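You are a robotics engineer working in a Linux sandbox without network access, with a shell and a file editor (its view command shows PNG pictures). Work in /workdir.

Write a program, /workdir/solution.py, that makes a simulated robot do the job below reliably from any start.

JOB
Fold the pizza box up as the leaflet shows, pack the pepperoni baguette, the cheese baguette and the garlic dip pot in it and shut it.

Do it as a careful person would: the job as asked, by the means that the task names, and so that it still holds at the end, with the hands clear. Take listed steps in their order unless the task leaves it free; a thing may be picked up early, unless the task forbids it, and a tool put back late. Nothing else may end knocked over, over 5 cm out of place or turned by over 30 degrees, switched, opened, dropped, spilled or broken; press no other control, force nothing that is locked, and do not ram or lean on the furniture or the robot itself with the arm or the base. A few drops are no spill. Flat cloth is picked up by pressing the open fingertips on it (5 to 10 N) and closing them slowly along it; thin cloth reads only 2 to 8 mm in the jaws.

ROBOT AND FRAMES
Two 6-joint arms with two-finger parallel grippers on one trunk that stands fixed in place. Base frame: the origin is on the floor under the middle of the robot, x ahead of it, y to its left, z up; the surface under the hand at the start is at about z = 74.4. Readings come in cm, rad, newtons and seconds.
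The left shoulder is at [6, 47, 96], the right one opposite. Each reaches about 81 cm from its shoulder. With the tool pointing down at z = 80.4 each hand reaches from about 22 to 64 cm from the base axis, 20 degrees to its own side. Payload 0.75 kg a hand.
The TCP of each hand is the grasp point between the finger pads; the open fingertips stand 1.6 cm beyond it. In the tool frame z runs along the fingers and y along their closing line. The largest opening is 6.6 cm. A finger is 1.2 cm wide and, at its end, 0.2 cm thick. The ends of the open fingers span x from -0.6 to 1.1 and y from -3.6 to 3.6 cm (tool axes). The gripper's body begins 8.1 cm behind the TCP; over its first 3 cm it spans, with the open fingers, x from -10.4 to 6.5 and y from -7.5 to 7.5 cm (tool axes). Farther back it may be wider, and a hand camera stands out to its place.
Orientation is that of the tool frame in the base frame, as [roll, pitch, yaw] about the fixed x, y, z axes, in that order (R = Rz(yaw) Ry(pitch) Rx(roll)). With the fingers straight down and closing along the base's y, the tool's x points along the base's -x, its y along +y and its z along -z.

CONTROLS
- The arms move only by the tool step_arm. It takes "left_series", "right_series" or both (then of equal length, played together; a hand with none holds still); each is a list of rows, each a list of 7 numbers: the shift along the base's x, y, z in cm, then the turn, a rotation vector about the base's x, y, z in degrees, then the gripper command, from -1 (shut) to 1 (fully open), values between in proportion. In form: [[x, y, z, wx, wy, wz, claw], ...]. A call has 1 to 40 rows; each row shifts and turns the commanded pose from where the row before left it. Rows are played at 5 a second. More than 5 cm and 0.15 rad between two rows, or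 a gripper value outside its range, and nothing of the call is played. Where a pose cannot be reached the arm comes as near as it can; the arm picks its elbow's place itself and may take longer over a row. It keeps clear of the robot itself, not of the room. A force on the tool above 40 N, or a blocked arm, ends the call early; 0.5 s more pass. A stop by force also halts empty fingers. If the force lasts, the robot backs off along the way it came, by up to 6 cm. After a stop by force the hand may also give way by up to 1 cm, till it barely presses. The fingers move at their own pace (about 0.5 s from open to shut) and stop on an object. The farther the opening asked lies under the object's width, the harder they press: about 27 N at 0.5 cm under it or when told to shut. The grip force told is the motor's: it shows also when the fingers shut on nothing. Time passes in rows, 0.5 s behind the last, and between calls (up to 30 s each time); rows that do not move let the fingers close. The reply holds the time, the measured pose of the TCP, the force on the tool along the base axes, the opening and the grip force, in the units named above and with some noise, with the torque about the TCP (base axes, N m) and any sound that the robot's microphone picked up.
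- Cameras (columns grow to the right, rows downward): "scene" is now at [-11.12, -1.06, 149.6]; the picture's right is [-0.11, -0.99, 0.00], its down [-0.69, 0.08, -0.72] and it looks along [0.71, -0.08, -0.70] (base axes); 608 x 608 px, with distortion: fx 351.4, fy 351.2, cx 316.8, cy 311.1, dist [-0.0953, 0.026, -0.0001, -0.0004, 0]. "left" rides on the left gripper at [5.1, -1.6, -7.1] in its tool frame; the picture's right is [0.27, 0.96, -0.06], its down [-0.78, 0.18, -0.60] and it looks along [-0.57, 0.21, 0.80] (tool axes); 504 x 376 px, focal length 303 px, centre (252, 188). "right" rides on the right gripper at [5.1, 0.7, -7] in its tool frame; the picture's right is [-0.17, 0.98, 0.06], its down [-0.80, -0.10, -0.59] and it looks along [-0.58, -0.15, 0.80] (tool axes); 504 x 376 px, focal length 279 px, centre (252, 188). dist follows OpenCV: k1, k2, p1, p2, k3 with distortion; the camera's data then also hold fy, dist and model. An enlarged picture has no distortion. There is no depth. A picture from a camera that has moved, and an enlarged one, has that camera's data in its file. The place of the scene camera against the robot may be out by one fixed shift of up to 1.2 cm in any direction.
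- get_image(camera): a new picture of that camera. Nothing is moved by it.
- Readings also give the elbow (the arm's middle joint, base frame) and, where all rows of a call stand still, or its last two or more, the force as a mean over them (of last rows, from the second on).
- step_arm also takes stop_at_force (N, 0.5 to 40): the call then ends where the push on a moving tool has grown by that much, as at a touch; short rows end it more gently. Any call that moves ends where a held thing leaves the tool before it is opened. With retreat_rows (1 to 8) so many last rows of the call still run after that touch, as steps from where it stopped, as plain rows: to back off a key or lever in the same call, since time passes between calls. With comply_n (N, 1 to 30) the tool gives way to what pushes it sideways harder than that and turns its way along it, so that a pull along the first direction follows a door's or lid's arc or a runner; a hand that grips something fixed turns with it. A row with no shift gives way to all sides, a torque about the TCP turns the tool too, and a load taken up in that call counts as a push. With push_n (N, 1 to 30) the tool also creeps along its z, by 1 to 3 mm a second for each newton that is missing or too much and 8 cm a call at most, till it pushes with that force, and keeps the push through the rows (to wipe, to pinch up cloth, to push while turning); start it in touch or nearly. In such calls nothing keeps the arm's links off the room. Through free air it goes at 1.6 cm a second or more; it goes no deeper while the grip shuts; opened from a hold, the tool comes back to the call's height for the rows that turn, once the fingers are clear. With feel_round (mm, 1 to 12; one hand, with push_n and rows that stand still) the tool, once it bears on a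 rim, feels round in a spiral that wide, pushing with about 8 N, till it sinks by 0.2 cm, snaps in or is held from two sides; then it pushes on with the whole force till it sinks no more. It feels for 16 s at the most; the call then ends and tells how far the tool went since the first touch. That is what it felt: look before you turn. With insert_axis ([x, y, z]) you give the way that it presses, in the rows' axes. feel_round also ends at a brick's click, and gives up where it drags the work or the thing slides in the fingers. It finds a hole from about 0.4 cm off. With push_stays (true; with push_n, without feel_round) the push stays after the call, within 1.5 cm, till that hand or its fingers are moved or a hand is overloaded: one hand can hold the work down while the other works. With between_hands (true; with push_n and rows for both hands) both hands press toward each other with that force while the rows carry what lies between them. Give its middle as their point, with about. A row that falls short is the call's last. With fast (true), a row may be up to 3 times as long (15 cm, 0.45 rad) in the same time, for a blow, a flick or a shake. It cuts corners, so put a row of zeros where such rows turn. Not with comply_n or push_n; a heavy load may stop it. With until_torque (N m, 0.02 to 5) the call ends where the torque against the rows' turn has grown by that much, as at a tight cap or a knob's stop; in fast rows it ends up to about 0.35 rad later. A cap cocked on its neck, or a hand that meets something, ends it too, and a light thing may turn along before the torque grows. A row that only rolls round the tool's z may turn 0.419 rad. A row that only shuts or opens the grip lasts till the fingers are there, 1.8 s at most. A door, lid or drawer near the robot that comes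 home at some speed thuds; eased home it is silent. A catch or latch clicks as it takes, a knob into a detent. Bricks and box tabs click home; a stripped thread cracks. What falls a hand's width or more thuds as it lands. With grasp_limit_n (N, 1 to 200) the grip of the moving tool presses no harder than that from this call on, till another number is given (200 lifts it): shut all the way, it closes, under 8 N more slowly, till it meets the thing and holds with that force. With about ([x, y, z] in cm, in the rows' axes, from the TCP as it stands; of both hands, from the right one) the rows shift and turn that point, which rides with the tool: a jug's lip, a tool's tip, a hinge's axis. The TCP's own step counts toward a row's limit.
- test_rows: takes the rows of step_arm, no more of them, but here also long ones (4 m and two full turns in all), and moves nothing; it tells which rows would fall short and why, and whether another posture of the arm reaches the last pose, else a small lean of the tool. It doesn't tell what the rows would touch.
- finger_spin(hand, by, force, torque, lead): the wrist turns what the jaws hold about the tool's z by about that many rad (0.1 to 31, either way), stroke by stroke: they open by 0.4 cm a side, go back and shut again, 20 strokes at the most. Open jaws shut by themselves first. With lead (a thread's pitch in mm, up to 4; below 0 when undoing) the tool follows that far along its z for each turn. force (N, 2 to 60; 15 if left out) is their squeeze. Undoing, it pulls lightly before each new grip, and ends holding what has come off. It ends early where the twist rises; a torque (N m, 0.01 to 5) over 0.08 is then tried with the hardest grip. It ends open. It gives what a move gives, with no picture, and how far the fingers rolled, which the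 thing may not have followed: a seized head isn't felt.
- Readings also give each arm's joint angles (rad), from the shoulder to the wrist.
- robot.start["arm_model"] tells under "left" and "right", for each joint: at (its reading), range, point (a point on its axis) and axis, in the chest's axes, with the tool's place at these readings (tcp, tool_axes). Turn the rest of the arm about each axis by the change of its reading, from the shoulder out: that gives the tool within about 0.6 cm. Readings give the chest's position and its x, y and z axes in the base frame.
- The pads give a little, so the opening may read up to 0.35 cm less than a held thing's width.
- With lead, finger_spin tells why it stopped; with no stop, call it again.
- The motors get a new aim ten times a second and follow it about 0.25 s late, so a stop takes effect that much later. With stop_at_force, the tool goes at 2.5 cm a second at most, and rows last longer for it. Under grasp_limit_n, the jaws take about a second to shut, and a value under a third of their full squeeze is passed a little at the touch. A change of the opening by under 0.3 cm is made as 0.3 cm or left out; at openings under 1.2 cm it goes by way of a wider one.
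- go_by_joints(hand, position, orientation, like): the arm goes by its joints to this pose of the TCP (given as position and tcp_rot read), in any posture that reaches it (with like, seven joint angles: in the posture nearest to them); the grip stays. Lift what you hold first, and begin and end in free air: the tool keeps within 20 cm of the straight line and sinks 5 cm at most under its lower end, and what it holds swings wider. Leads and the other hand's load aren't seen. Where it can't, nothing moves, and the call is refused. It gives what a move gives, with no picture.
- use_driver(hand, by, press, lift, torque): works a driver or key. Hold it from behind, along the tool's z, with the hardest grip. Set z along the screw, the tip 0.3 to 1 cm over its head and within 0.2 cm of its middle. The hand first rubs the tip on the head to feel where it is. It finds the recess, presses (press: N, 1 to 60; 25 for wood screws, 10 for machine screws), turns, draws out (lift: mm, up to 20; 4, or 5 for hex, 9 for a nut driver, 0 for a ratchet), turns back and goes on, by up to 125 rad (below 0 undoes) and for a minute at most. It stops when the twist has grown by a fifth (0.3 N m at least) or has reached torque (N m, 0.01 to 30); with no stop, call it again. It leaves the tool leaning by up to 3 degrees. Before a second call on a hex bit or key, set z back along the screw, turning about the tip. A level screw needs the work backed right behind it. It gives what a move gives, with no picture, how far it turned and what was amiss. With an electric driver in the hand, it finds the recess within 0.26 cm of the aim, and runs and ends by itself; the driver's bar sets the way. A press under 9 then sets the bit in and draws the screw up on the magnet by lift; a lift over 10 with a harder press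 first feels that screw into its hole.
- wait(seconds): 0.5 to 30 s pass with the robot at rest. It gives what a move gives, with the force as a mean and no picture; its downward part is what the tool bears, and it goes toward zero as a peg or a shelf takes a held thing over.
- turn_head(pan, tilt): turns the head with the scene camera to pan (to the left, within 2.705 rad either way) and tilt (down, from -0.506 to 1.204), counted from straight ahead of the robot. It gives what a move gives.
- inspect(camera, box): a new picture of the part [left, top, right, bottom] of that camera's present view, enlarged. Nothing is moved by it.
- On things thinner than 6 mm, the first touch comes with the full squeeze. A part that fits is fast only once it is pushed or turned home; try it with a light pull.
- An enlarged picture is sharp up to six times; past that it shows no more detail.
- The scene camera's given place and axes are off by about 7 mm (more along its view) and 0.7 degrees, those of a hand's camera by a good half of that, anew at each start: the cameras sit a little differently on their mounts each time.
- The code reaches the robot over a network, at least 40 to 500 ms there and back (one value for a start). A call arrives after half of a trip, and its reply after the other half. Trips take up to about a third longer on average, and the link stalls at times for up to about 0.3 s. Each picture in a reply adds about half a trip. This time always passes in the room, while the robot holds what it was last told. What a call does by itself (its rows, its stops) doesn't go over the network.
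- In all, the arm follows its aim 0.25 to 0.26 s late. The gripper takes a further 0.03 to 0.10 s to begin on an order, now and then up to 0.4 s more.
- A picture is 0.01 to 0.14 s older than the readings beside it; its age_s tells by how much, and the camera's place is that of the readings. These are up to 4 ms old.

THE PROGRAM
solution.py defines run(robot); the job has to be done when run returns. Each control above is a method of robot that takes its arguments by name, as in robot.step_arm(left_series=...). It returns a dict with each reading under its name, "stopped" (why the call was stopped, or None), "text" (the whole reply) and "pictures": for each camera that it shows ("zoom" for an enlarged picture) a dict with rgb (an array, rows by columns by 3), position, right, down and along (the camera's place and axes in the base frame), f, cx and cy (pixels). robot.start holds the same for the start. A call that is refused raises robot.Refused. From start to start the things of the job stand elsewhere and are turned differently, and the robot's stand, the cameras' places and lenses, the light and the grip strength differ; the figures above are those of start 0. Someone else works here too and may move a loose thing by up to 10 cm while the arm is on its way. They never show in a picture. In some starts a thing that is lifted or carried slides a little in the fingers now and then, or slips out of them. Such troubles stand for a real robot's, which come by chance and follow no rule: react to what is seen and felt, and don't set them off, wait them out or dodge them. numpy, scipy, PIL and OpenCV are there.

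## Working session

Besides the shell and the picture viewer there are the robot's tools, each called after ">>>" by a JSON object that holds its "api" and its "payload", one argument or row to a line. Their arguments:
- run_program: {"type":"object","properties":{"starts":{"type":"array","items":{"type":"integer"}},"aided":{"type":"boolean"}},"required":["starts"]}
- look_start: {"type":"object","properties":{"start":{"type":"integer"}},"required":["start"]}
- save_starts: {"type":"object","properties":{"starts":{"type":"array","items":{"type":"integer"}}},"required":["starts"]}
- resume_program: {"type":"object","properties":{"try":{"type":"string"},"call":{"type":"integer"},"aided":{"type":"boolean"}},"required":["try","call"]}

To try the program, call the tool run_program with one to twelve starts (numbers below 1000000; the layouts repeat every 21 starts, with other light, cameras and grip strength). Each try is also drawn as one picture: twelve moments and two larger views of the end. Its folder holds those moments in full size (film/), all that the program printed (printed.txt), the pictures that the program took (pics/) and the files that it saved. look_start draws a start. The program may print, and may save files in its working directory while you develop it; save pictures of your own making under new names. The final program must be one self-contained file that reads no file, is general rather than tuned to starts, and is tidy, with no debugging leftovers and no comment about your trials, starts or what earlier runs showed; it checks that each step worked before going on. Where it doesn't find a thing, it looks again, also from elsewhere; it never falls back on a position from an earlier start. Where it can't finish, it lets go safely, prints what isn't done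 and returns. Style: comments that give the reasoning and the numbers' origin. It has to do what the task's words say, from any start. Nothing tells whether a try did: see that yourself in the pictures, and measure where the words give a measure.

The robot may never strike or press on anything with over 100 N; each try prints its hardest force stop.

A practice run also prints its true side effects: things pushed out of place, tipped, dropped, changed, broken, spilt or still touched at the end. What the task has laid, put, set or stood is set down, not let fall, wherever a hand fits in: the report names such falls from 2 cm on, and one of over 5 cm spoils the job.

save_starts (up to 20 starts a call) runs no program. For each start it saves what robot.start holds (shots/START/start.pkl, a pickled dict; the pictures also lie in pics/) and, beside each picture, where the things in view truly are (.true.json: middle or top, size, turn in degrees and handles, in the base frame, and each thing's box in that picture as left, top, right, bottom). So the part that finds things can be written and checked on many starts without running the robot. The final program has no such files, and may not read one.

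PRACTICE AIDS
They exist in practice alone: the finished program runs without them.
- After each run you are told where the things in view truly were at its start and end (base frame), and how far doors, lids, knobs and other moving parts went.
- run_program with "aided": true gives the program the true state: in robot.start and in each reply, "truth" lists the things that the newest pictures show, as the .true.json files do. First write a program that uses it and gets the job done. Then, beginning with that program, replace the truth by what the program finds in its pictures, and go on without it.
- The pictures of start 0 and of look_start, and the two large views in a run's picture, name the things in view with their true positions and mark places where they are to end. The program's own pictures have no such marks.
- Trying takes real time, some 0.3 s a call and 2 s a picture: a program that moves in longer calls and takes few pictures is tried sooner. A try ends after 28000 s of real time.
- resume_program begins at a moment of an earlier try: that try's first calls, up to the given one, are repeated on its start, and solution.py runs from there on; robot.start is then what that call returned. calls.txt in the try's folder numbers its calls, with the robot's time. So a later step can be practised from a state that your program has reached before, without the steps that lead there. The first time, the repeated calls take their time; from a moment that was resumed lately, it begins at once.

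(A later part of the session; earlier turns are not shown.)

```bash
cd /workdir && cat src/a_arm.py src/b_box.py
```

```text
import copy
from collections import namedtuple
from functools import partial
from itertools import product

import cv2
import numpy as np
from scipy.spatial.distance import cdist
from scipy.spatial.transform import Rotation

HANDS = ("left", "right")
X, Y, Z = np.eye(3)


class Failed(Exception):
    """A step of the job could not be done."""


class Retry(Exception):
    """This go at a step has gone amiss; let go, look and begin it again."""


def rot(vector):
    """Matrix of a rotation vector (rad)."""
    return cv2.Rodrigues(np.asarray(vector, float))[0]


def turn(axis, degrees):
    return rot(np.radians(degrees) * np.asarray(axis, float))


def rotvec(matrix):
    return Rotation.from_matrix(matrix).as_rotvec()


def unit(vector):
    return np.asarray(vector, float) / np.linalg.norm(vector)


# ------------------------------------------------------------------ the arms

# Lengths (cm) and the upper arm's crank (rad), from robot.start["arm_model"].
SHOULDER = {"left": np.array([6.0, 47.0, 96.0]), "right": np.array([6.0, -47.0, 96.0])}
UPPER_ARM, CRANK, FOREARM, HAND = 30.585, 0.196, 30.0, 19.97
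LOWER_LIMIT = np.array([-3.05, -1.81, 0.03, -3.05, -1.83, -3.05])
UPPER_LIMIT = np.array([3.05, 1.22, 3.10, 3.05, 2.19, 3.05])
# All poses below are those of the point midway between the fingertips. This is
# its place in the tool frame, as the hand cameras see the fingers' ends.
TIP = np.array([0.2, 0.0, 1.52])
OPEN = 6.6
# The soft joints' stiffness (N m/rad), from the lag between command and reading.
STIFFNESS = np.array([65.0, 180.0, 182.0, 24.0, 78.0, 10.0])


def friction_limits(q):
    """Motor torques (N m) that turn the joints back and on; the shoulder's grow with its load."""
    load = max(np.sin(q[1] + CRANK), 0)
    return (-np.array([0.2, 1.63 + 2.65 * load, 1.4, 0.09, 0.3, 0.04]),
            np.array([0.2, 0.82 + 1.3 * load, 1.2, 0.09, 0.3, 0.04]))


def forward(hand, q):
    """TCP, tool axes and Jacobian (per metre) at the joint angles q."""
    waist = rot(q[0] * Z)
    elbow = SHOULDER[hand] + waist @ rot((q[1] + CRANK) * Y)[:, 2] * UPPER_ARM
    fore = waist @ rot((q[1] + q[2]) * Y)
    wrist = elbow + fore[:, 2] * FOREARM
    rolled = fore @ rot(q[3] * Z)
    axes = rolled @ rot(q[4] * Y) @ rot(q[5] * Z)
    tcp = wrist + axes[:, 2] * HAND
    joint_axes = np.array([Z, waist[:, 1], waist[:, 1], fore[:, 2], rolled[:, 1], axes[:, 2]])
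    levers = tcp - np.array([SHOULDER[hand], SHOULDER[hand], elbow, wrist, wrist, wrist])
    return tcp, axes, np.vstack([np.cross(joint_axes, levers / 100).T, joint_axes.T])


def inverse(hand, tcp, axes):
    """Joint angles with the elbow up; beyond its reach the arm comes out straight."""
    wrist = tcp - axes[:, 2] * HAND - SHOULDER[hand]
    cosine = (wrist @ wrist - UPPER_ARM ** 2 - FOREARM ** 2) / (2 * UPPER_ARM * FOREARM)
    bend = np.arccos(np.clip(cosine, -1, 1))
    waist = np.arctan2(wrist[1], wrist[0])
    upper = np.arctan2(np.hypot(*wrist[:2]), wrist[2]) - np.arctan2(
        FOREARM * np.sin(bend), UPPER_ARM + FOREARM * np.cos(bend))
    m = (rot(waist * Z) @ rot((upper + bend) * Y)).T @ axes
    return np.array([waist, upper - CRANK, bend + CRANK, np.arctan2(m[1, 2], m[0, 2]),
                     np.arccos(np.clip(m[2, 2], -1, 1)), np.arctan2(m[2, 1], -m[2, 0])])


class Arm:
    """One arm: where its fingertips truly are, and the rows that take them along a path."""

    def __init__(self, name):
        self.name = name
        # True less read: six joint angles, the arm's place, the camera's place and turn on its bracket.
        self.errors = np.zeros(15)
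        self.flip = 1                   # -1 while the hand works turned half round its fingers' axis
        self.width = OPEN               # the opening last asked for
        self.push = np.zeros(3)         # the force last asked for
        self.friction = np.zeros(6)
        self.aim = self.command = None

    def read(self, reply):
        self.tcp = np.array(reply[self.name + "_position"])
        self.axes = Rotation.from_euler("xyz", reply[self.name + "_tcp_rot"]).as_matrix()
        self.q = inverse(self.name, self.tcp, self.axes)
        self.opening = reply[self.name + "_grip_width"]
        self.force = np.array(reply[self.name + "_contact_force"])
        self.moment = np.array(reply[self.name + "_ft_torque"])
        # The force reading is the torque of the first three motors, carried to the wrist.
        jacobian = forward(self.name, self.q)[2]
        at_wrist = jacobian[:3, :3].T - np.cross(jacobian[3:, :3].T, self.axes[:, 2] * HAND / 100)
        self.torque = -at_wrist @ self.force

    def pose(self):
        """True place of the fingertips' middle, and the true tool axes."""
        tcp, axes, _ = forward(self.name, self.q + self.errors[:6])
        return tcp + self.errors[6:9] + axes @ TIP, axes

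    def joints(self, tip, axes):
        """The readings at which the fingertips truly have this pose."""
        return inverse(self.name, tip - axes @ TIP - self.errors[6:9], axes) - self.errors[:6]

    def command_for(self, q, torque):
        """The pose to command so that the joints rest at q while they exert this torque."""
        return forward(self.name, q + torque / STIFFNESS)[:2]

    def carry_on(self):
        """Plan on from the measured pose, keeping up whatever force holds the hand there."""
        self.aim = self.pose()
        self.command = self.command_for(self.q, self.friction + forward(self.name, self.q)[2][:3].T @ self.push)

    def relax(self):
        """Plan on from the measured pose, and let the next row take the force off."""
        self.aim = self.pose()
        torque = np.r_[self.torque, self.friction[3:]]
        # The waist has next to no friction: what it reads unloaded is noise (0.3 N m).
        torque[0] *= abs(torque[0]) > 0.8
        self.command = self.command_for(self.q, torque)
        self.friction = np.clip(torque, *friction_limits(self.q))
        self.push = np.zeros(3)

    def rows(self, samples):
        """Rows for step_arm. Each joint is led by its friction and by the force asked for."""
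        rows, before = [], self.joints(*self.aim)
        for tip, axes, width, push in samples:
            q = self.joints(tip, axes)
            # A joint that has to move 2 mrad (1 mm at the hand) gets the whole lead.
            low, high = friction_limits(q)
            self.friction = np.clip(self.friction + (q - before) / 0.002 * (high - low), low, high)
            command = self.command_for(q, self.friction + forward(self.name, q)[2][:3].T @ push)
            row = np.r_[command[0] - self.command[0], np.degrees(rotvec(command[1] @ self.command[1].T))]
            # step_arm takes 5 cm and 8.6 degrees to a row.
            parts = int(np.ceil(max(np.linalg.norm(row[:3]) / 4.9, np.linalg.norm(row[3:]) / 8.5, 1)))
            rows += [[*(row / parts).tolist(), float(np.clip(2 * width / OPEN - 1, -1, 1))]] * parts
            self.aim, self.command, self.width, self.push, before = (tip, axes), command, width, push, q
        return rows


class Path:
    """The way of one hand, one sample to a row: fingertips, axes, opening, force exerted."""

    def __init__(self, arm):
        self.arm = arm
        self.tip, self.axes = arm.aim
        self.width, self.push = arm.width, arm.push
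        self.samples = []

    def to(self, tip=None, axes=None, width=None, push=None, step=2.5, rows=1):
        """Go straight on, by at most `step` cm and 0.12 rad a row."""
        tip = self.tip if tip is None else np.asarray(tip, float)
        axes = self.axes if axes is None else axes
        width = self.width if width is None else width
        push = self.push if push is None else np.asarray(push, float)
        spin = rotvec(axes @ self.axes.T)
        count = int(np.ceil(max(rows, np.linalg.norm(tip - self.tip) / step, np.linalg.norm(spin) / 0.12)))
        for t in np.arange(1, count + 1) / count:
            self.samples.append((self.tip + t * (tip - self.tip), rot(t * spin) @ self.axes,
                                 self.width + t * (width - self.width), self.push + t * (push - self.push)))
        self.tip, self.axes, self.width, self.push = tip, axes, width, push
        return self

    def swing(self, tip, axes, width=None):
        """Go straight on in free air, rolling the wrist the way that stays within its range."""
        first, last = self.arm.joints(self.tip, self.axes), self.arm.joints(tip, axes)
        roll = last[5] - first[5]
        start, start_axes = self.tip, self.axes
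        lean = rotvec(axes @ rot(-roll * Z) @ start_axes.T)
        count = int(np.ceil(max(1, np.linalg.norm(tip - start) / 3, (abs(roll) + np.linalg.norm(lean)) / 0.118)))
        for t in np.arange(1, count + 1) / count:
            self.to(start + t * (tip - start), rot(t * lean) @ start_axes @ rot(t * roll * Z), width, step=3.1)
        return self


# ------------------------------------------------------------------- the box

# The box frame lies on the table under the middle of the base: x runs away from
# the robot, y toward the lid. Where the lid lies to the right it is a mirrored
# frame, so the same moves serve with the hands' parts swapped.
NEAR, FAR = -1, 1
WHICH = {NEAR: "near", FAR: "far"}
# Measures (cm) of the blank, taken from enlarged pictures of it lying flat.
CARD = 0.3
SIDE_X, WING_X, EAR_Y, WALL_Y, LID_Y, FLAP_Y = 10.17, 9.7, 10.33, 10.66, 15.45, 35.74
WALL, STRIP, LID, FLAP = 4.8, 0.69, 20.3, 4.0


def blank():
    """The panels: name -> (parent, a point of its crease, the way it extends, its outline)."""
    def whole(half):
        return half + [(-x, y) for x, y in half[::-1]]

    panels = {
        "base": (None, (0, 0), Y, whole([(SIDE_X, -WALL_Y), (SIDE_X, WALL_Y)])),
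        "front wall": ("base", (0, -WALL_Y), -Y, whole([(10.25, -15.46), (10.25, -WALL_Y)])),
        "top strip": ("front wall", (0, -15.46), -Y, whole([(9.9, -16.15), (9.9, -15.46)])),
        "inner wall": ("top strip", (0, -16.15), -Y, whole(
            [(3.75, -20.65), (4.0, -20.95), (7.15, -20.95), (7.4, -20.65), (9.6, -20.65), (9.9, -16.15)])),
        "back wall": ("base", (0, WALL_Y), Y, whole([(10.25, WALL_Y), (10.25, LID_Y)])),
        "lid": ("back wall", (0, LID_Y), Y, whole([(9.85, LID_Y), (9.85, FLAP_Y)])),
        "flap": ("lid", (0, FLAP_Y), Y, whole([(9.3, FLAP_Y), (8.1, 39.75)])),
    }
    for s, which in WHICH.items():
        for name, parent, (x, y), outward, outline in (
                ("side", "base", (SIDE_X, 0), s * X,
                 [(SIDE_X, -EAR_Y), (14.97, -EAR_Y), (14.97, EAR_Y), (SIDE_X, EAR_Y)]),
                ("front ear", f"{which} side", (0, -EAR_Y), -Y,
                 [(10.45, -16.25), (13.75, -16.25), (14.8, -14.25), (14.8, -EAR_Y), (10.45, -EAR_Y)]),
                ("back ear", f"{which} side", (0, EAR_Y), Y,
                 [(10.45, EAR_Y), (14.8, EAR_Y), (14.8, 13.8), (13.75, 15.8), (10.45, 15.8)]),
                ("wing", "lid", (WING_X, 0), s * X, [(WING_X, 15.95), (10.6, 16.2), (11.45, 16.8), (12.45, 18.05),
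                                                     (13.7, 20.4), (13.7, 33.5), (WING_X, 35.1)])):
            panels[f"{which} {name}"] = parent, (s * x, y), outward, [(s * u, v) for u, v in outline[::s]]
    return panels


def rim_samples(spacing=0.5):
    """Points along all outlines of the flat blank: panel's number, place, outward direction, cut or creased."""
    samples = []
    for number, (name, (*_, outline)) in enumerate(PANELS.items()):
        creases = [panel[1:3] for other, panel in PANELS.items() if panel[0] and name in (other, panel[0])]
        corners = np.c_[outline, np.zeros(len(outline))]
        for a, b in zip(corners, np.roll(corners, -1, 0)):
            cut = all(abs((np.array([a, b]) - (*point, 0)) @ outward).max() > 0.2 for point, outward in creases)
            count = int(np.linalg.norm(b - a) / spacing)
            samples += [(number, a + (i + 0.5) / count * (b - a), unit(np.cross(b - a, Z)), cut) for i in range(count)]
    return [np.array(column) for column in zip(*samples)]


PANELS = blank()
CREASES = list(PANELS)[1:]
RIM_PANEL, RIM_POINT, RIM_OUTWARD, RIM_CUT = rim_samples()


def rising(outward, degrees):
    """The way a panel extends once it is folded by this much; 90 more gives its inner face's normal."""
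    return outward * np.cos(np.radians(degrees)) + Z * np.sin(np.radians(degrees))


def on_card(crease, outward, *links, off=0.0):
    """The point that is reached from a crease over (fold, length) links, `off` from the card on its outside."""
    point, total = np.array([*crease, CARD / 2]), 0
    for degrees, length in links:
        total += degrees
        point = point + length * rising(outward, total)
    return point - off * rising(outward, total + 90)


class Box:
    """Where the box lies and how far each crease is folded (degrees)."""

    def __init__(self, origin, yaw, lid_side, angles=None):
        self.origin, self.yaw, self.lid_side = np.asarray(origin, float), yaw, lid_side
        self.basis = turn(Z, yaw) @ np.diag([1.0, lid_side, 1.0])
        self.angles = angles or dict.fromkeys(CREASES, 0.0)

    def moved(self, shift=(0, 0, 0), yaw=0.0, angles=()):
        return Box(self.origin + shift, self.yaw + yaw, self.lid_side, {**self.angles, **dict(angles)})

    def place(self, points):
        return np.asarray(points, float) @ self.basis.T + self.origin

    def local(self, points):
        return (np.asarray(points, float) - self.origin) @ self.basis

    def frames(self):
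        """For each panel, the matrix and shift that take a point of the flat blank to the room."""
        frames = {"base": (self.basis, self.origin + Z * CARD / 2)}
        for name in CREASES:
            parent, crease, (x, y, _), _ = PANELS[name]
            matrix, shift = frames[parent]
            folded = matrix @ turn((y, -x, 0), self.angles[name])
            frames[name] = folded, shift + (matrix - folded)[:, :2] @ crease
        return [np.array(column) for column in zip(*frames.values())]

    def rim(self):
        """The rim samples in the room: place (in the middle of the card), outward direction, panel's normal."""
        matrix, shift = (part[RIM_PANEL] for part in self.frames())
        return (np.einsum("nij,nj->ni", matrix, RIM_POINT) + shift,
                np.einsum("nij,nj->ni", matrix, RIM_OUTWARD), matrix[:, :, 2])

    def corners(self):
        """For each panel, the corners of both its faces in the room."""
        return [np.array([(x, y, z * CARD / 2) for x, y in panel[3] for z in (-1, 1)]) @ matrix.T + shift
                for panel, matrix, shift in zip(PANELS.values(), *self.frames())]
```

```bash
cd /workdir && cat src/c_vision.py
```

```text
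# -------------------------------------------------------------- the pictures

# Tint is red less blue, over the light. Card has 0.3 to 0.45; the table has none, even in shadow.
CARD_TINT = 0.17


class Picture:
    """A picture with its camera. Its colours are scaled so that the pale table comes out as (1, 1, 1)."""

    def __init__(self, data):
        self.position = np.array(data["position"], float)
        self.axes = np.array([data["right"], data["down"], data["along"]], float).T
        self.focal = np.array([data["f"], data.get("fy", data["f"])])
        self.centre = np.array([data["cx"], data["cy"]]) - 0.5
        self.distortion = data.get("dist", (0, 0))[:2]
        rgb = cv2.GaussianBlur(np.asarray(data["rgb"], np.float32), (0, 0), 0.8) + 1
        # Card, food and the black arms all have less blue in them than the table.
        self.rgb = rgb / np.median(rgb[rgb[..., 2] >= np.percentile(rgb[..., 2], 85)], axis=0)
        self.light = self.rgb.mean(2)
        self.warmth = self.rgb[..., 0] - self.rgb[..., 2]

    def seen_from(self, position, axes):
        other = copy.copy(self)
        other.position, other.axes = position, axes
        return other

    def project(self, points):
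        ray = (points - self.position) @ self.axes
        xy = np.clip(ray[..., :2] / np.maximum(ray[..., 2:], 0.1), -30, 30)
        r2 = (xy * xy).sum(-1, keepdims=True)
        return xy * (1 + self.distortion[0] * r2 + self.distortion[1] * r2 * r2) * self.focal + self.centre

    def silhouette(self, box):
        mask = np.zeros(self.light.shape, np.uint8)
        for corners in box.corners():
            cv2.fillConvexPoly(mask, cv2.convexHull(np.round(self.project(corners) * 8).astype(np.int32)), 1, shift=3)
        return mask

    def outline(self, box):
        """The rim samples that stand against the table: numbers, outer face (+-1), pixels, outward normals."""
        points, outward, normal = box.rim()
        pixels = self.project(points)
        along = self.project(points + 0.05 * np.cross(outward, normal)) - pixels
        across = np.c_[along[:, 1], -along[:, 0]] / (np.linalg.norm(along, axis=1, keepdims=True) + 1e-9)
        across *= np.sign(((self.project(points + 0.05 * outward) - pixels) * across).sum(1, keepdims=True))
        face = np.sign(((self.project(points + 0.05 * normal) - pixels) * across).sum(1, keepdims=True))
        pixels = self.project(points + face * normal * CARD / 2)
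        beyond = pixels[:, None] + np.array([2.5, 5, 8])[:, None] * across[:, None]
        free = np.flatnonzero(~sample(self.silhouette(box), beyond, outside=1).any(1))
        return free, face[free], pixels[free], across[free]

    def card_edges(self, pixels, across, radius):
        """How far out along each normal warm card gives way to grey table, and where it does at all."""
        steps = np.arange(-radius - 4, radius + 4.1, 0.5)
        lines = pixels[:, None] + steps[:, None] * across[:, None]
        light, warmth = sample(self.light, lines), sample(self.warmth, lines)
        tint = warmth / (light + 0.05)
        # The black arms have at most a third of the light of the table.
        border = (tint[:, :-16] > CARD_TINT) & (tint[:, 16:] < 0.6 * tint[:, :-16]) & (light[:, 16:] > 0.42)
        drop = border * np.maximum(warmth[:, 7:-9] - warmth[:, 9:-7] + light[:, 9:-7] - light[:, 7:-9], 0)
        # The edge is the middle of the steepest drop.
        near_peak = drop ** 2 * (abs(np.arange(drop.shape[1]) - drop.argmax(1)[:, None]) <= 3) + 1e-12
        return near_peak @ steps[8:-8] / near_peak.sum(1), drop.max(1) > 0.04


def sample(image, pixels, outside=0):
    """An image's values at a grid of pixels."""
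    if not pixels.size:
        return np.zeros(pixels.shape[:2], image.dtype)
    pixels = pixels.astype(np.float32)
    return cv2.remap(image, pixels[..., 0], pixels[..., 1], cv2.INTER_LINEAR, borderValue=outside)


def align(views, sigma, radii, more=lambda x: []):
    """Find the unknowns x (expected within sigma of 0) that lay the box's outline on the card's edges.

    views(x) lists (picture, box) pairs; more(x) gives further errors in pixels. The edges are
    sought within each of the radii (px) in turn. Returns x and the share of the outline that fits.
    """
    sigma = np.asarray(sigma, float)
    x = np.zeros(len(sigma))
    for radius in radii:
        matches, expected = [], 0
        for picture, box in views(x):
            numbers, face, pixels, across = picture.outline(box)
            out, found = picture.card_edges(pixels, across, radius)
            matches.append((numbers[found], face[found], across[found], ((pixels * across).sum(1) + out)[found]))
            expected += (sample(picture.light, (pixels + 4 * across)[None]) > 0.42).sum()

        def errors(x):
            parts = []
            for (picture, box), (numbers, face, across, target) in zip(views(x), matches):
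                points, _, normal = box.rim()
                pixels = picture.project(points[numbers] + face * normal[numbers] * CARD / 2)
                parts.append((pixels * across).sum(1) - target)
            return np.concatenate(parts + [more(x)])

        error = errors(x)
        slopes = np.array([errors(x + 1e-3 * change) - error for change in np.diag(sigma)]).T / 1e-3
        step = np.zeros(len(x))
        # Reweighted least squares. Neighbouring samples err alike, so each counts as good to 2 px only.
        for scale in np.geomspace(radius, max(radius / 8, 1), 6):
            weighted = slopes.T / (1 + ((error + slopes @ step) / scale) ** 2) / 2 ** 2
            step = -np.linalg.solve(weighted @ slopes + np.eye(len(x)), weighted @ error + x / sigma)
        x = x + step * sigma
    return x, (abs(error + slopes @ step) < 2).sum() / max(expected, 1)


class Plan:
    """A grid of square cells on a level plane, for looking at the table from above."""

    def __init__(self, z, low=(5, -85), high=(90, 75), cell=0.5):
        self.low, self.cell = np.array(low, float), cell
        xs, ys = (np.arange(a, b, cell) for a, b in zip(low, high))
        self.points = np.dstack([*np.meshgrid(xs, ys), np.full((len(ys), len(xs)), z)])

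    def view(self, picture):
        return sample(picture.rgb, picture.project(self.points))

    def cells(self, points):
        return (np.asarray(points)[..., :2] - self.low) / self.cell

    def footprint(self, box):
        mask = np.zeros(self.points.shape[:2], np.uint8)
        for corners in box.corners():
            cv2.fillConvexPoly(mask, cv2.convexHull(np.round(self.cells(corners)).astype(np.int32)), 1)
        return mask

    def disc(self, radius):
        return cv2.getStructuringElement(cv2.MORPH_ELLIPSE, (2 * round(radius / self.cell) + 1,) * 2)


def search(picture, box, yaws, reach):
    """The box shifted (by up to `reach`) and turned to where its silhouette best covers card."""
    plan = Plan(box.origin[2], box.origin[:2] - 50, box.origin[:2] + 50)
    rgb = plan.view(picture)
    tint = (rgb[..., 0] - rgb[..., 2]) / (rgb.mean(2) + 0.05)
    # Card counts for, bare table against, and what is dark (arms, deck, floor) not at all.
    card = ((tint > CARD_TINT) & (tint < 0.8)).astype(np.float32) - ((tint < 0.12) & (rgb.mean(2) > 0.55))
    margin = int(reach / plan.cell)
    card = np.pad(card, margin)
    pixels, best = picture.project(plan.points), (-np.inf, None)
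    for yaw in yaws:
        inside = sample(picture.silhouette(box.moved(yaw=yaw)), pixels)
        pattern = 2 * inside.astype(np.float32) - cv2.dilate(inside, plan.disc(2.5))
        _, score, _, at = cv2.minMaxLoc(cv2.matchTemplate(card, pattern, cv2.TM_CCORR))
        if score > best[0]:
            best = score, box.moved(np.r_[(np.array(at) - margin) * plan.cell, 0], yaw)
    return best[1]


def fit_blank(picture, box, radii):
    """Fit the flat blank's place, the table's height and the camera's tilt, which its known size gives."""
    def views(x):
        return [(picture.seen_from(picture.position, rot([x[4], x[5], 0]) @ picture.axes), box.moved(x[:3], x[3]))]

    x, fit = align(views, [3, 3, 2, 5, 0.012, 0.012], radii)
    return fit, views(x)[0][1], rot([x[4], x[5], 0])


def find_blank(picture):
    """The flat blank, whichever way round it lies, and the share of its outline that fits."""
    guesses = (search(picture, Box((42, 0, 74.4), 0, lid_side), range(-90, 90, 3), 40) for lid_side in (1, -1))
    return max((fit_blank(picture, guess, (8, 5, 3, 3))[:2] for guess in guesses), key=lambda found: found[0])


def fit_box(picture, box, radii):
    """Fit the box's place, and within a few degrees its folds, to its outline against the table."""
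    def views(x):
        return [(picture, box.moved((*x[:2], 0), x[2], {name: box.angles[name] + change
                                                        for name, change in zip(CREASES, x[3:])}))]

    x, fit = align(views, [2, 2, 5] + [0.7] * len(CREASES), radii)
    return fit, views(x)[0][1]


def likeliest(picture, boxes):
    """Of several guesses at the folds, the one that the picture bears out best.

    Its silhouette has to cover card and leave the table free, and those of its cut
    edges that face the camera have to lie on the dark lines that the flutes make.
    """
    tint = picture.warmth / (picture.light + 0.05)
    card = (tint > CARD_TINT).astype(np.float32) * (picture.light > 0.25) - (tint < 0.12) * (picture.light > 0.42)
    around = cv2.morphologyEx(picture.light, cv2.MORPH_CLOSE, np.ones((7, 7)))
    lines = cv2.GaussianBlur(np.minimum((1 - picture.light / around) / 0.12, 1), (0, 0), 1.2)
    # A line has to stand out from the card's grain. Along the table every edge casts one, which says nothing.
    within = cv2.erode(cv2.morphologyEx((card > 0).astype(np.uint8), cv2.MORPH_CLOSE, np.ones((7, 7))), np.ones((9, 9)))
    lines = (lines - 1.4 * np.median(lines[within > 0])) * within
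    pixel_area = (np.linalg.norm(boxes[0].origin - picture.position) / picture.focal[0]) ** 2

    def score(box):
        points, outward, _ = box.rim()
        facing = np.clip(outward @ unit(picture.position - box.origin), 0, 0.6) * RIM_CUT
        on_lines = sample(lines, picture.project(points)[None])[0] @ facing
        return 2 * on_lines + pixel_area * card[picture.silhouette(box) > 0].sum()

    return max(boxes, key=score)


def hand_view(picture, hand, q, errors):
    """The picture of a hand's camera, taken at the readings q, from where the camera truly was."""
    read_tcp, read_axes, _ = forward(hand, q)
    tcp, axes, _ = forward(hand, q + errors[:6])
    return picture.seen_from(tcp + errors[6:9] + axes @ ((picture.position - read_tcp) @ read_axes + errors[9:12]),
                             axes @ rot(errors[12:]) @ read_axes.T @ picture.axes)


def calibrate(hand, shots):
    """An arm's errors, from pictures of the flat blank; shots lists (picture, joint readings, blank)."""
    def in_tool_frame(errors):
        picture, q, _ = shots[0]
        tcp, axes, _ = forward(hand, q)
        picture = hand_view(picture, hand, q, np.r_[np.zeros(9), errors[9:]])
        return picture.seen_from((picture.position - tcp) @ axes, axes.T @ picture.axes)

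    # The fingers are what stays dark in all pictures. How far their ends reach
    # in five directions each ties the camera to the fingertips.
    light = np.percentile([picture.light for picture, _, _ in shots], 75, axis=0)
    camera, ends = in_tool_frame(np.zeros(15)), []
    for s in (-1, 1):
        corners = np.array([(x, s * y, 1.55) for x in (-0.2, 0.6) for y in (3.3, 3.45)])
        pixel = camera.project(corners).mean(0)
        ahead = pixel - camera.project(corners + (0, 0.2 * s, -1)).mean(0)
        left, top = np.maximum(pixel.astype(int) - 45, 0)
        window = light[top:top + 90, left:left + 90]
        dark = (window < np.percentile(window, (8, 70)).mean()).astype(np.uint8)
        finger = np.argwhere(cv2.morphologyEx(dark, cv2.MORPH_OPEN, np.ones((2, 2))))[:, ::-1] + (left, top)
        for angle in np.arctan2(ahead[1], ahead[0]) + np.radians([-50, -25, 0, 25, 50]):
            direction = np.array([np.cos(angle), np.sin(angle)])
            ends.append((corners, direction, (finger @ direction).max(initial=-1e3) + 0.3))

    def fingertips(errors):
        camera = in_tool_frame(errors)
        return [(camera.project(corners) @ direction).max() - seen for corners, direction, seen in ends]

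    # Expected: the first joints within a degree and the wrist's within three; the scene
    # camera's own error as a shift; the camera on its bracket as the robot's data say.
    sigma = [0.015] * 3 + [0.05] * 3 + [1.5] * 3 + [0.4] * 3 + [0.008] * 3
    return align(lambda errors: [(hand_view(picture, hand, q, errors), box) for picture, q, box in shots],
                 sigma, (45, 45, 30, 20, 12, 6, 4, 3), fingertips)


class Table:
    """How much room there is on the table round the box."""

    def __init__(self, picture, box):
        self.plan = plan = Plan(box.origin[2])
        rgb = plan.view(picture)
        light = rgb.mean(2)
        covered = cv2.dilate(sample(picture.silhouette(box), picture.project(plan.points)), plan.disc(1.5)) > 0
        # The table is pale, grey and smooth; the floor is speckled, and the white leaflet has an outline.
        bare = ((light > 0.55) & (np.ptp(rgb, axis=2) < 0.12 * light)
                & (cv2.morphologyEx(light, cv2.MORPH_GRADIENT, np.ones((3, 3))) < 0.1 * light))
        parts = cv2.connectedComponents(cv2.morphologyEx((bare | covered).astype(np.uint8), cv2.MORPH_OPEN, plan.disc(2.5)))[1]
        free = parts == np.median(parts[covered])
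        top = np.zeros(light.shape, np.uint8)
        cv2.fillConvexPoly(top, cv2.convexHull(np.argwhere((free & ~covered).T)), 1)
        things = (cv2.erode(top, plan.disc(2)) > 0) & ~free
        self.room = cv2.distanceTransform((~things).astype(np.uint8), cv2.DIST_L2, 5) * plan.cell
        self.overhang = cv2.distanceTransform(1 - top, cv2.DIST_L2, 5) * plan.cell

    def at(self, points):
        """For each point, how far it is from the nearest thing, and how far beyond the table's edge."""
        cells = self.plan.cells(points)[None]
        return sample(self.room, cells)[0], sample(self.overhang, cells, outside=20)[0]


PEPPERONI, CHEESE, POT = "pepperoni baguette", "cheese baguette", "garlic dip pot"
# A thing in the box frame: its middle, its length's turn from y, its width, and how red or green it is.
Food = namedtuple("Food", "centre yaw width colour")


def find_food(pictures, box, name):
    """All that has the colour and size of a baguette, or of the pot's green lid, within the arms' reach."""
    plan = Plan(box.origin[2] + (2.3 if name == POT else 1.6), (15, -75), (72, 65), 0.15)
    red, green, blue = np.max([plan.view(picture) for picture in pictures], 0).transpose(2, 0, 1)
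    light = (red + green + blue) / 3 + 0.05
    if name == POT:
        # The lid is glossy: under a highlight only a trace of its green is left.
        colour = (green - np.maximum(red, blue)) / light
        mask, lengths = colour > 0.04, (3, 7.5)
    else:
        colour = red > 2 * green
        mask, lengths = (red - blue > 0.55 * light) & (light > 0.25), (9, 17)
    # Filling the outline takes in toppings and print; wearing it down by 1 cm parts neighbours that touch.
    filled = np.zeros(mask.shape, np.uint8)
    closed = cv2.morphologyEx(mask.astype(np.uint8), cv2.MORPH_CLOSE, plan.disc(0.2))
    for outline in cv2.findContours(closed, cv2.RETR_EXTERNAL, cv2.CHAIN_APPROX_NONE)[0]:
        cv2.fillPoly(filled, [cv2.convexHull(outline) if name == POT else outline], 1)
    count, cores = cv2.connectedComponents(cv2.erode(filled, plan.disc(1)))
    found = []
    for number in range(1, count):
        patch = cv2.dilate((cores == number).astype(np.uint8), plan.disc(1)) > 0
        points = box.local(plan.points[patch])[:, :2]
        spread, axes = np.linalg.eigh(np.cov(points.T))
        width, length = np.ptp(points @ axes, axis=0)
        if 3 < width < 7 and lengths[0] < length < lengths[1]:
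            yaw = np.degrees(np.arctan2(axes[1, 1], axes[0, 1])) % 180 - 90
            found.append(Food(points.mean(0), yaw, width, colour[patch].mean()))
    return found
```

```bash
cd /workdir && cat src/d_rig.py src/d_setup.py
```

```text
# ------------------------------------------------- moving in the box's frame

# A pose of a hand in the box frame. `point` is the place of one fingertip (finger = -1 or 1
# along the attitude's y) or of their middle (0), `push` the force that the hand is to exert,
# and `shut` has the jaws squeeze while what they hold keeps them `width` apart.
Spot = namedtuple("Spot", "point attitude width finger push shut", defaults=(0, (0, 0, 0), False))

# Corners of the hand from its fingertips (tool axes): the finger rail, the bracket, the camera, the wrist.
HULL = np.array([(x, y, z) for z in (-9.6, -12.6)
                 for x, y in ((2, 7.5), (2, -7.5), (-2, 7.5), (-2, -7.5), (2, 0), (-6, 0), (-10.6, 2), (-10.6, -2))]
                + [(6.3, 2.5, -8), (6.3, -2.5, -8), (0, 0, -17), (0, 0, -21.5)])
# The robot's deck ends at x = 17.7 and z = 83.3; its own guard wants 3.5 cm more.
DECK_X, DECK_Z = 21.2, 86.8
DOWN = np.diag([-1.0, 1.0, -1.0])


def jaws_x(lean=0.0, yaw=0.0, tilt=0.0):
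    """Jaws closing along the box's x; with lean > 0 the fingers point toward the lid's end."""
    return turn(Z, yaw) @ turn(Y, tilt) @ turn(X, lean) @ np.array([Y, X, -Z]).T


def jaws_y(lean=0.0, yaw=0.0):
    """Jaws closing along the box's y; with lean > 0 the fingers point toward the lid's end."""
    return turn(Z, yaw) @ turn(X, lean) @ DOWN


def between(lower, upper, push=(0, 0, 0)):
    """The spot that has a fingertip at each of two points, the second nearer to the lid's end."""
    _, y, z = np.subtract(upper, lower)
    return Spot(np.asarray(lower, float), jaws_y(np.degrees(np.arctan2(z, y))), np.hypot(y, z), -1, push)


class Rig:
    """The robot, with what it has found out about its arms, its camera and the box."""

    def __init__(self, robot):
        self.robot = robot
        self.arms = [Arm(hand) for hand in HANDS]
        self.box = self.overview = None
        self.engaged = []               # the hands at the box, in the order of their coming
        self.camera_tilt = np.eye(3)    # turns the scene camera's given axes to its true ones
        self.untouched = False          # no hand has gone to the box since the last look at it
        self.clicks = 0
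        self.take(robot.start)
        for arm in self.arms:
            arm.relax()

    @property
    def front(self):
        """The arm at the end of the front wall."""
        return self.arms[self.box.lid_side > 0]

    @property
    def rear(self):
        """The arm at the end of the lid."""
        return self.arms[self.box.lid_side < 0]

    def fold(self, crease):
        return self.box.angles[crease]

    def take(self, reply):
        for arm in self.arms:
            arm.read(reply)
        self.clicks += str(reply.get("heard")).count("click")
        return reply

    def wait(self, seconds):
        self.take(self.robot.wait(seconds=seconds))

    def play(self, *paths, **options):
        """Play the paths together; tell whether they ran to their end."""
        series = {path.arm.name + "_series": path.arm.rows(path.samples) for path in paths}
        count = max(map(len, series.values()))
        for rows in series.values():
            rows += [[0.0] * 6 + rows[-1][6:]] * (count - len(rows))
        for first in range(0, count, 40):
            reply = self.take(self.robot.step_arm(
                **{name: rows[first:first + 40] for name, rows in series.items()}, **options))
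            if reply["stopped"] or any("out of reach" in key for key in reply):
                for arm in self.arms:
                    push = arm.push
                    if arm.name + "_series" in series:
                        arm.relax()
                    elif reply["stopped"] and push.any():
                        # A stop takes the force off the holding hand as well.
                        arm.relax()
                        self.play(Path(arm).to(push=push, rows=3))
                return False
        return True

    def pose(self, spot, flip):
        """A spot as a sample of a path in the room."""
        tip = self.box.place(spot.point - spot.finger * spot.width / 2 * spot.attitude[:, 1])
        axes = self.box.basis @ spot.attitude * (flip, flip * self.box.lid_side, 1)
        return tip, axes, 0.0 if spot.shut else spot.width, self.box.basis @ spot.push

    def spot(self, arm, finger=0):
        """Where the hand is aimed now, with the opening that it has."""
        attitude = self.box.basis.T @ arm.aim[1] * (arm.flip, arm.flip * self.box.lid_side, 1)
        return Spot(self.box.local(arm.aim[0]) + finger * arm.opening / 2 * attitude[:, 1], attitude,
                    arm.opening, finger, arm.push @ self.box.basis, arm.width == 0)

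    def miss(self, arm, spot):
        """How far the hand is from a spot."""
        return np.linalg.norm(arm.pose()[0] - self.pose(spot, arm.flip)[0])

    def strain(self, arm, tip, axes, floor=1.0, walls=None):
        """By about how many cm a pose overstretches the arm or brings the hand too near to something."""
        q, hull = arm.joints(tip, axes), tip + HULL @ axes.T
        ground = self.box.origin[2]
        if walls is not None:
            ground = np.where(cdist(hull[:, :2], walls[:, :2]) < 2.5, walls[:, 2], ground).max(1)
        other_tip, other_axes = self.arms[arm is self.arms[0]].pose()
        return np.maximum([
            np.linalg.norm(hull[-1] - arm.errors[6:9] - SHOULDER[arm.name]) - 59, 20 * (q[1] - 1.18),
            # With the hand in line with the forearm, the wrist would have to spin.
            10 * (0.35 - q[4]), 10 * (q[4] - 2.1), 10 * (abs(q[3]) - 2.9), 10 * (abs(q[5]) - 2.75),
            np.minimum(DECK_X + arm.errors[6] - hull[:, 0], DECK_Z + arm.errors[8] - hull[:, 2]).max(),
            (ground + floor - hull[:, 2]).max(),
            4.5 - cdist(hull, other_tip + HULL @ other_axes.T).min()], 0).sum()

    def choose(self, arm, way, *choices, flips=(1, -1), walls=None):
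        """The arguments, one of each list of choices (best first), for which the arm can follow way(*arguments)."""
        best = np.inf, None, None
        for ranks in sorted(product(*(range(len(options)) for options in choices)), key=sum):
            if 0.2 * sum(ranks) >= best[0]:
                break
            arguments = [options[rank] for options, rank in zip(choices, ranks)]
            for flip in flips:
                poses = [self.pose(spot, flip)[:2] for spot in way(*arguments)]
                # Other things being equal, the bracket stays off the far side, where the leaflet stands.
                farthest = max(self.box.local(tip + HULL @ axes.T)[:, 0].max() for tip, axes in poses)
                cost = (3 * max(self.strain(arm, *pose, walls=walls) for pose in poses) + 0.2 * sum(ranks)
                        + 0.02 * np.clip(farthest - 15, 0, 10) + 0.01 * abs(arm.joints(*poses[0])[5]))
                if cost < best[0]:
                    best = cost, arguments, flip
        arm.flip = best[2]
        return best[1]

    def go(self, arm, *spots, step=0.8, rows=1, fresh=True, **options):
        """Go through the spots; if fresh, from where the hand is measured to be, which makes up for its lag."""
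        if fresh:
            arm.carry_on()
        path = Path(arm)
        for spot in spots:
            path.to(*self.pose(spot, arm.flip), step=step, rows=rows)
        return self.play(path, **options)

    def settle(self, arm, spot, within=0.25):
        """Go to a spot, and correct until the hand is there."""
        for _ in range(3):
            if not self.go(arm, spot, step=0.6) or self.miss(arm, spot) < within:
                break
        if self.miss(arm, spot) > within + 0.7:
            raise Retry(f"the {arm.name} hand does not get to its place")

    def travel(self, arm, tip, axes, width, height):
        """Rise to a height over the table, and swing over to above a pose."""
        level = self.box.origin[2] + height
        arm.relax()
        path = Path(arm)
        if path.tip[2] < level:
            path.to([*path.tip[:2], level])
        self.play(path.swing(np.array([*tip[:2], max(level, tip[2])]), axes, width))

    def approach(self, arm, spot, height=11.0):
        """Come down on a spot from above."""
        tip, axes, width, _ = self.pose(spot, arm.flip)
        self.travel(arm, tip, axes, width, height)
        if self.untouched and fit_box(self.close_up(), self.box, (3,))[0] < 0.4:
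            raise Retry("the box is no longer where it was seen")
        self.untouched = False
        self.engaged += [arm] * (arm not in self.engaged)
        self.go(arm, spot, step=1.5)
        if self.miss(arm, spot) > 1.2:
            raise Retry(f"the {arm.name} hand does not get to its place")

    def bear_down(self, arm, push):
        """With the fingers resting lightly on something, press on it."""
        arm.aim = arm.pose()[0], arm.aim[1]
        self.play(Path(arm).to(push=self.box.basis @ push, rows=2))

    def hold(self, arm, x, y, leans, width=4.0, push=(0, 0, -16)):
        """Press the card on the table. The hand leans back toward its own arm, out of the other's way."""
        own = 1 if arm is self.front else -1

        def way(lean, yaw):
            return [Spot((x, y, z), jaws_x(own * lean, -own * yaw), width) for z in (2, 0.6)]

        above, on = way(*self.choose(arm, way, leans, (0, 10, 20, 30)))
        self.approach(arm, above)
        self.go(arm, on, on._replace(push=(0, 0, -6)), step=0.5, rows=2)
        self.bear_down(arm, push)

    def pinch(self, arm, spot, thickness=CARD):
        """Shut the jaws at a spot and make sure that they hold card; the pads give by about 0.1 cm."""
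        self.settle(arm, spot)
        self.go(arm, spot._replace(shut=True), rows=4)
        if not 0.08 < arm.opening < thickness + 0.4:
            raise Retry(f"the {arm.name} hand has not got the card")

    def withdraw(self, arm, width=None, back=0.0, up=7.0):
        """Take the force off, open, and draw back along the fingers and upward."""
        arm.relax()
        path = Path(arm).to(width=width, rows=3)
        self.play(path.to(path.tip - back * path.axes[:, 2] + up * Z, step=1.5), grasp_limit_n=200)
        self.engaged = [other for other in self.engaged if other is not arm]

    def park(self):
        """Let go, and take the hands out to the sides, where they hide nothing from the scene camera."""
        for arm in self.engaged[::-1]:
            self.withdraw(arm, width=min(arm.opening + 2, OPEN) if arm.width == 0 else None, back=1, up=6)
        level = np.vstack(self.box.corners())[:, 2].max() + 6 if self.box else 0
        paths = []
        for arm, s in zip(self.arms, (1, -1)):
            rest = np.array([28, s * 58, 99])
            arm.relax()
            path = Path(arm)
            if np.linalg.norm(path.tip - rest) > 5:
                paths.append(path.to([*path.tip[:2], max(path.tip[2], level, 87)]).swing(rest, DOWN))
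        if paths:
            self.play(*paths)

    def picture(self, camera):
        picture = Picture(self.robot.get_image(camera=camera)["pictures"][camera])
        return picture.seen_from(picture.position, self.camera_tilt @ picture.axes) if camera == "scene" else picture

    def close_up(self, margin=16):
        """An enlarged picture of the box, with room round it for any panel that may still lie flat."""
        flat = Box(self.box.origin, self.box.yaw, self.box.lid_side)
        return self.enlarged(np.vstack(self.box.corners() + flat.corners()), margin)

    def enlarged(self, points, margin=0):
        pixels = self.overview.project(points)
        corners = np.clip([pixels.min(0) - margin, pixels.max(0) + margin], 0, self.overview.light.shape[::-1])
        picture = Picture(self.robot.inspect(camera="scene", box=corners.astype(int).ravel().tolist())["pictures"]["zoom"])
        return picture.seen_from(picture.position, self.camera_tilt @ picture.axes)

    def expect(self, angles):
        self.box = self.box.moved(angles=angles)

    def survey(self, *groups):
        """Measure where the box lies. Each group maps creases to the folds that they may have."""
        for attempt in range(3):
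            picture, box = self.close_up(16 + 50 * attempt), self.box
            if attempt:
                box = search(picture, box, range(-24 * attempt, 24 * attempt + 1, 2), 14)
            box = fit_box(picture, box, (14, 7, 4))[1]
            for group in groups:
                box = likeliest(picture, [box.moved(angles=zip(group, folds)) for folds in product(*group.values())])
            fit, box = fit_box(picture, box, (6, 3, 3))
            if fit > 0.6:
                self.box, self.untouched = box, True
                return
        raise Failed("the box cannot be made out")

    def step_back(self, *groups):
        """Take the hands away and see what has come of their work."""
        self.park()
        self.survey(*(() if self.untouched else groups))

    def attempt(self, move, *groups):
        try:
            move(self)
        except Retry as trouble:
            print(f"Letting go and looking again: {trouble}.")
        self.step_back(*groups)

    def until(self, crease, least, move, *groups, tries=4, before=None):
        """Repeat a move till the crease is seen to rest at `least` degrees or more."""
        for _ in range(tries):
            if self.fold(crease) >= least:
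                return
            if before:
                before(self)
            self.attempt(move, *groups)
        if self.fold(crease) < least:
            raise Failed(f"the {crease} stays at {self.fold(crease):.0f} degrees")


# ---------------------------------------------------------------- setting up

# A hand's camera from the fingertips, and its line of sight (tool axes), near enough for aiming it.
CAMERA, GAZE = np.array([4.9, 0, -8.6]), unit([-0.58, 0, 0.8])


def look_for_blank(rig):
    """Find the blank, and by it the table's height and the true tilt of the scene camera."""
    rig.park()
    for pan, tilt in ((0, 0.95), (0.3, 0.85), (-0.3, 0.85)):
        rig.take(rig.robot.turn_head(pan=pan, tilt=tilt))
        rig.overview = rig.picture("scene")
        fit, rig.box = find_blank(rig.overview)
        if fit > 0.5:
            fit, rig.box, camera_tilt = fit_blank(rig.close_up(), rig.box, (15, 8, 4, 3, 3))
            if fit > 0.6:
                rig.camera_tilt = camera_tilt
                return
    raise Failed("the flat box is not to be seen")


def viewpoint(rig, arm, attitude, height):
    """The spot from which the hand's camera has most of the blank's outline in view, near edges counting more."""
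    outline = rig.box.rim()[0][RIM_CUT]

    def worth(spot):
        tip, axes = rig.pose(spot, arm.flip)[:2]
        rays = (outline - tip) @ axes - CAMERA
        distances = np.linalg.norm(rays, axis=1)
        # The camera sees about 35 degrees to each side.
        return ((rays @ GAZE > 0.82 * distances) / distances).sum() - 10 * rig.strain(arm, tip, axes, floor=7)

    return max((Spot((x, y, height), attitude, OPEN) for x in range(-15, 7, 3) for y in range(-27, 46, 3)), key=worth)


def calibrate_arm(rig, arm, shots):
    """Measure where an arm truly is, in the attitudes that it will work in; the pictures add to `shots`."""
    own = 1 if arm is rig.front else -1
    for _ in range(3):
        box, new = rig.box, []
        for jaws, lean, arm.flip, height in (
                (jaws_y, 5, -1, 15), (jaws_y, 45, -1, 10), (jaws_x, 45, own, 14), (jaws_x, 15, own, 9),
                (jaws_y, 45, 1, 14), (jaws_y, 0, 1, 9), (jaws_x, 20, -own, 12)):
            rig.travel(arm, *rig.pose(viewpoint(rig, arm, jaws(own * lean), height), arm.flip)[:3], height)
            rig.wait(0.5)
            new.append((rig.picture(arm.name), arm.q, box))
        rig.step_back()
        # The pictures are worthless if someone has moved the blank meanwhile.
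        if abs(rig.box.rim()[0] - box.rim()[0]).max() < 0.8:
            shots += new
            arm.errors, fit = calibrate(arm.name, shots)
            if fit > 0.5:
                return
    raise Failed(f"the {arm.name} hand's camera does not make out the box")


def best_place(rig, boxes, y, lane=0.0):
    """Of some places for the box, one near (41, y), where both hands reach, with room for the fingers round it."""
    table = Table(rig.picture("scene"), rig.box)
    rim = rig.box.local(rig.box.rim()[0])
    # Only the near wing is never pressed on the table. `lane` is room beyond the lid for a leaning hand.
    pressed = RIM_PANEL != list(PANELS).index("near wing")

    def cost(box):
        room, overhang = table.at(box.place(rim))
        room = min(room.min(), table.at(box.place(rim + lane * Y))[0].min())
        off = ((box.origin[0] - 41) / 2.5, (box.origin[1] * box.lid_side - y) / 4, box.yaw / 8)
        return np.sum(np.square(off)) + max(3.5 - room, 0) ** 2 + overhang[pressed].max() ** 2 + 0.3 * (box is not rig.box)

    return min([rig.box, *boxes], key=cost)


def drag_blank(rig, goal):
    """Press both hands on the flat blank and take it along by friction."""
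    start = rig.box
    rig.hold(rig.front, 0, -9, (20, 30, 40), width=3)
    rig.hold(rig.rear, 0, 24, (20, 30, 40), width=3)
    held = [(Path(arm), rig.spot(arm)) for arm in rig.arms]
    for share in np.linspace(0, 1, 21)[1:]:
        rig.box = start.moved(share * (goal.origin - start.origin), share * (goal.yaw - start.yaw))
        for path, spot in held:
            tip, axes, width, push = rig.pose(spot, path.arm.flip)
            # The table's friction takes half of the pressing force.
            path.to(tip, axes, width, push - push[2] / 2 * unit(goal.place(spot.point) - start.place(spot.point)))
    rig.play(*(path for path, _ in held))


def set_up(rig):
    """Find the blank, measure the arms against it, and bring it to where both of them reach."""
    look_for_blank(rig)
    shots = {arm: [] for arm in rig.arms}
    for arm in rig.arms:
        calibrate_arm(rig, arm, shots[arm])
    found = rig.box
    places = [Box((x, y * found.lid_side, found.origin[2]), yaw, found.lid_side)
              for x in range(35, 50) for y in range(-21, 4, 2) for yaw in range(-21, 22, 3)]
    for _ in range(3):
        goal = best_place(rig, places, -12)
        if goal is rig.box:
            break
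        rig.attempt(partial(drag_blank, goal=goal))
    if abs(rig.box.rim()[0] - found.rim()[0]).max() > 5:
        for arm in rig.arms:
            calibrate_arm(rig, arm, shots[arm])


def slide_box(rig, y, lane=0.0):
    """Take the box by its finished front wall and slide it along its length, toward y as far as there is room."""
    def slide(rig):
        pinch_front_wall(rig)
        held, rig.box = rig.spot(rig.front), goal
        rig.go(rig.front, held)
        rig.withdraw(rig.front, width=3.5)

    for _ in range(3):
        goal = best_place(rig, [rig.box.moved(shift * rig.box.basis[:, 1]) for shift in range(-20, 21)], y, lane)
        if np.linalg.norm(goal.origin - rig.box.origin) < 2.5:
            break
        rig.attempt(slide)
```

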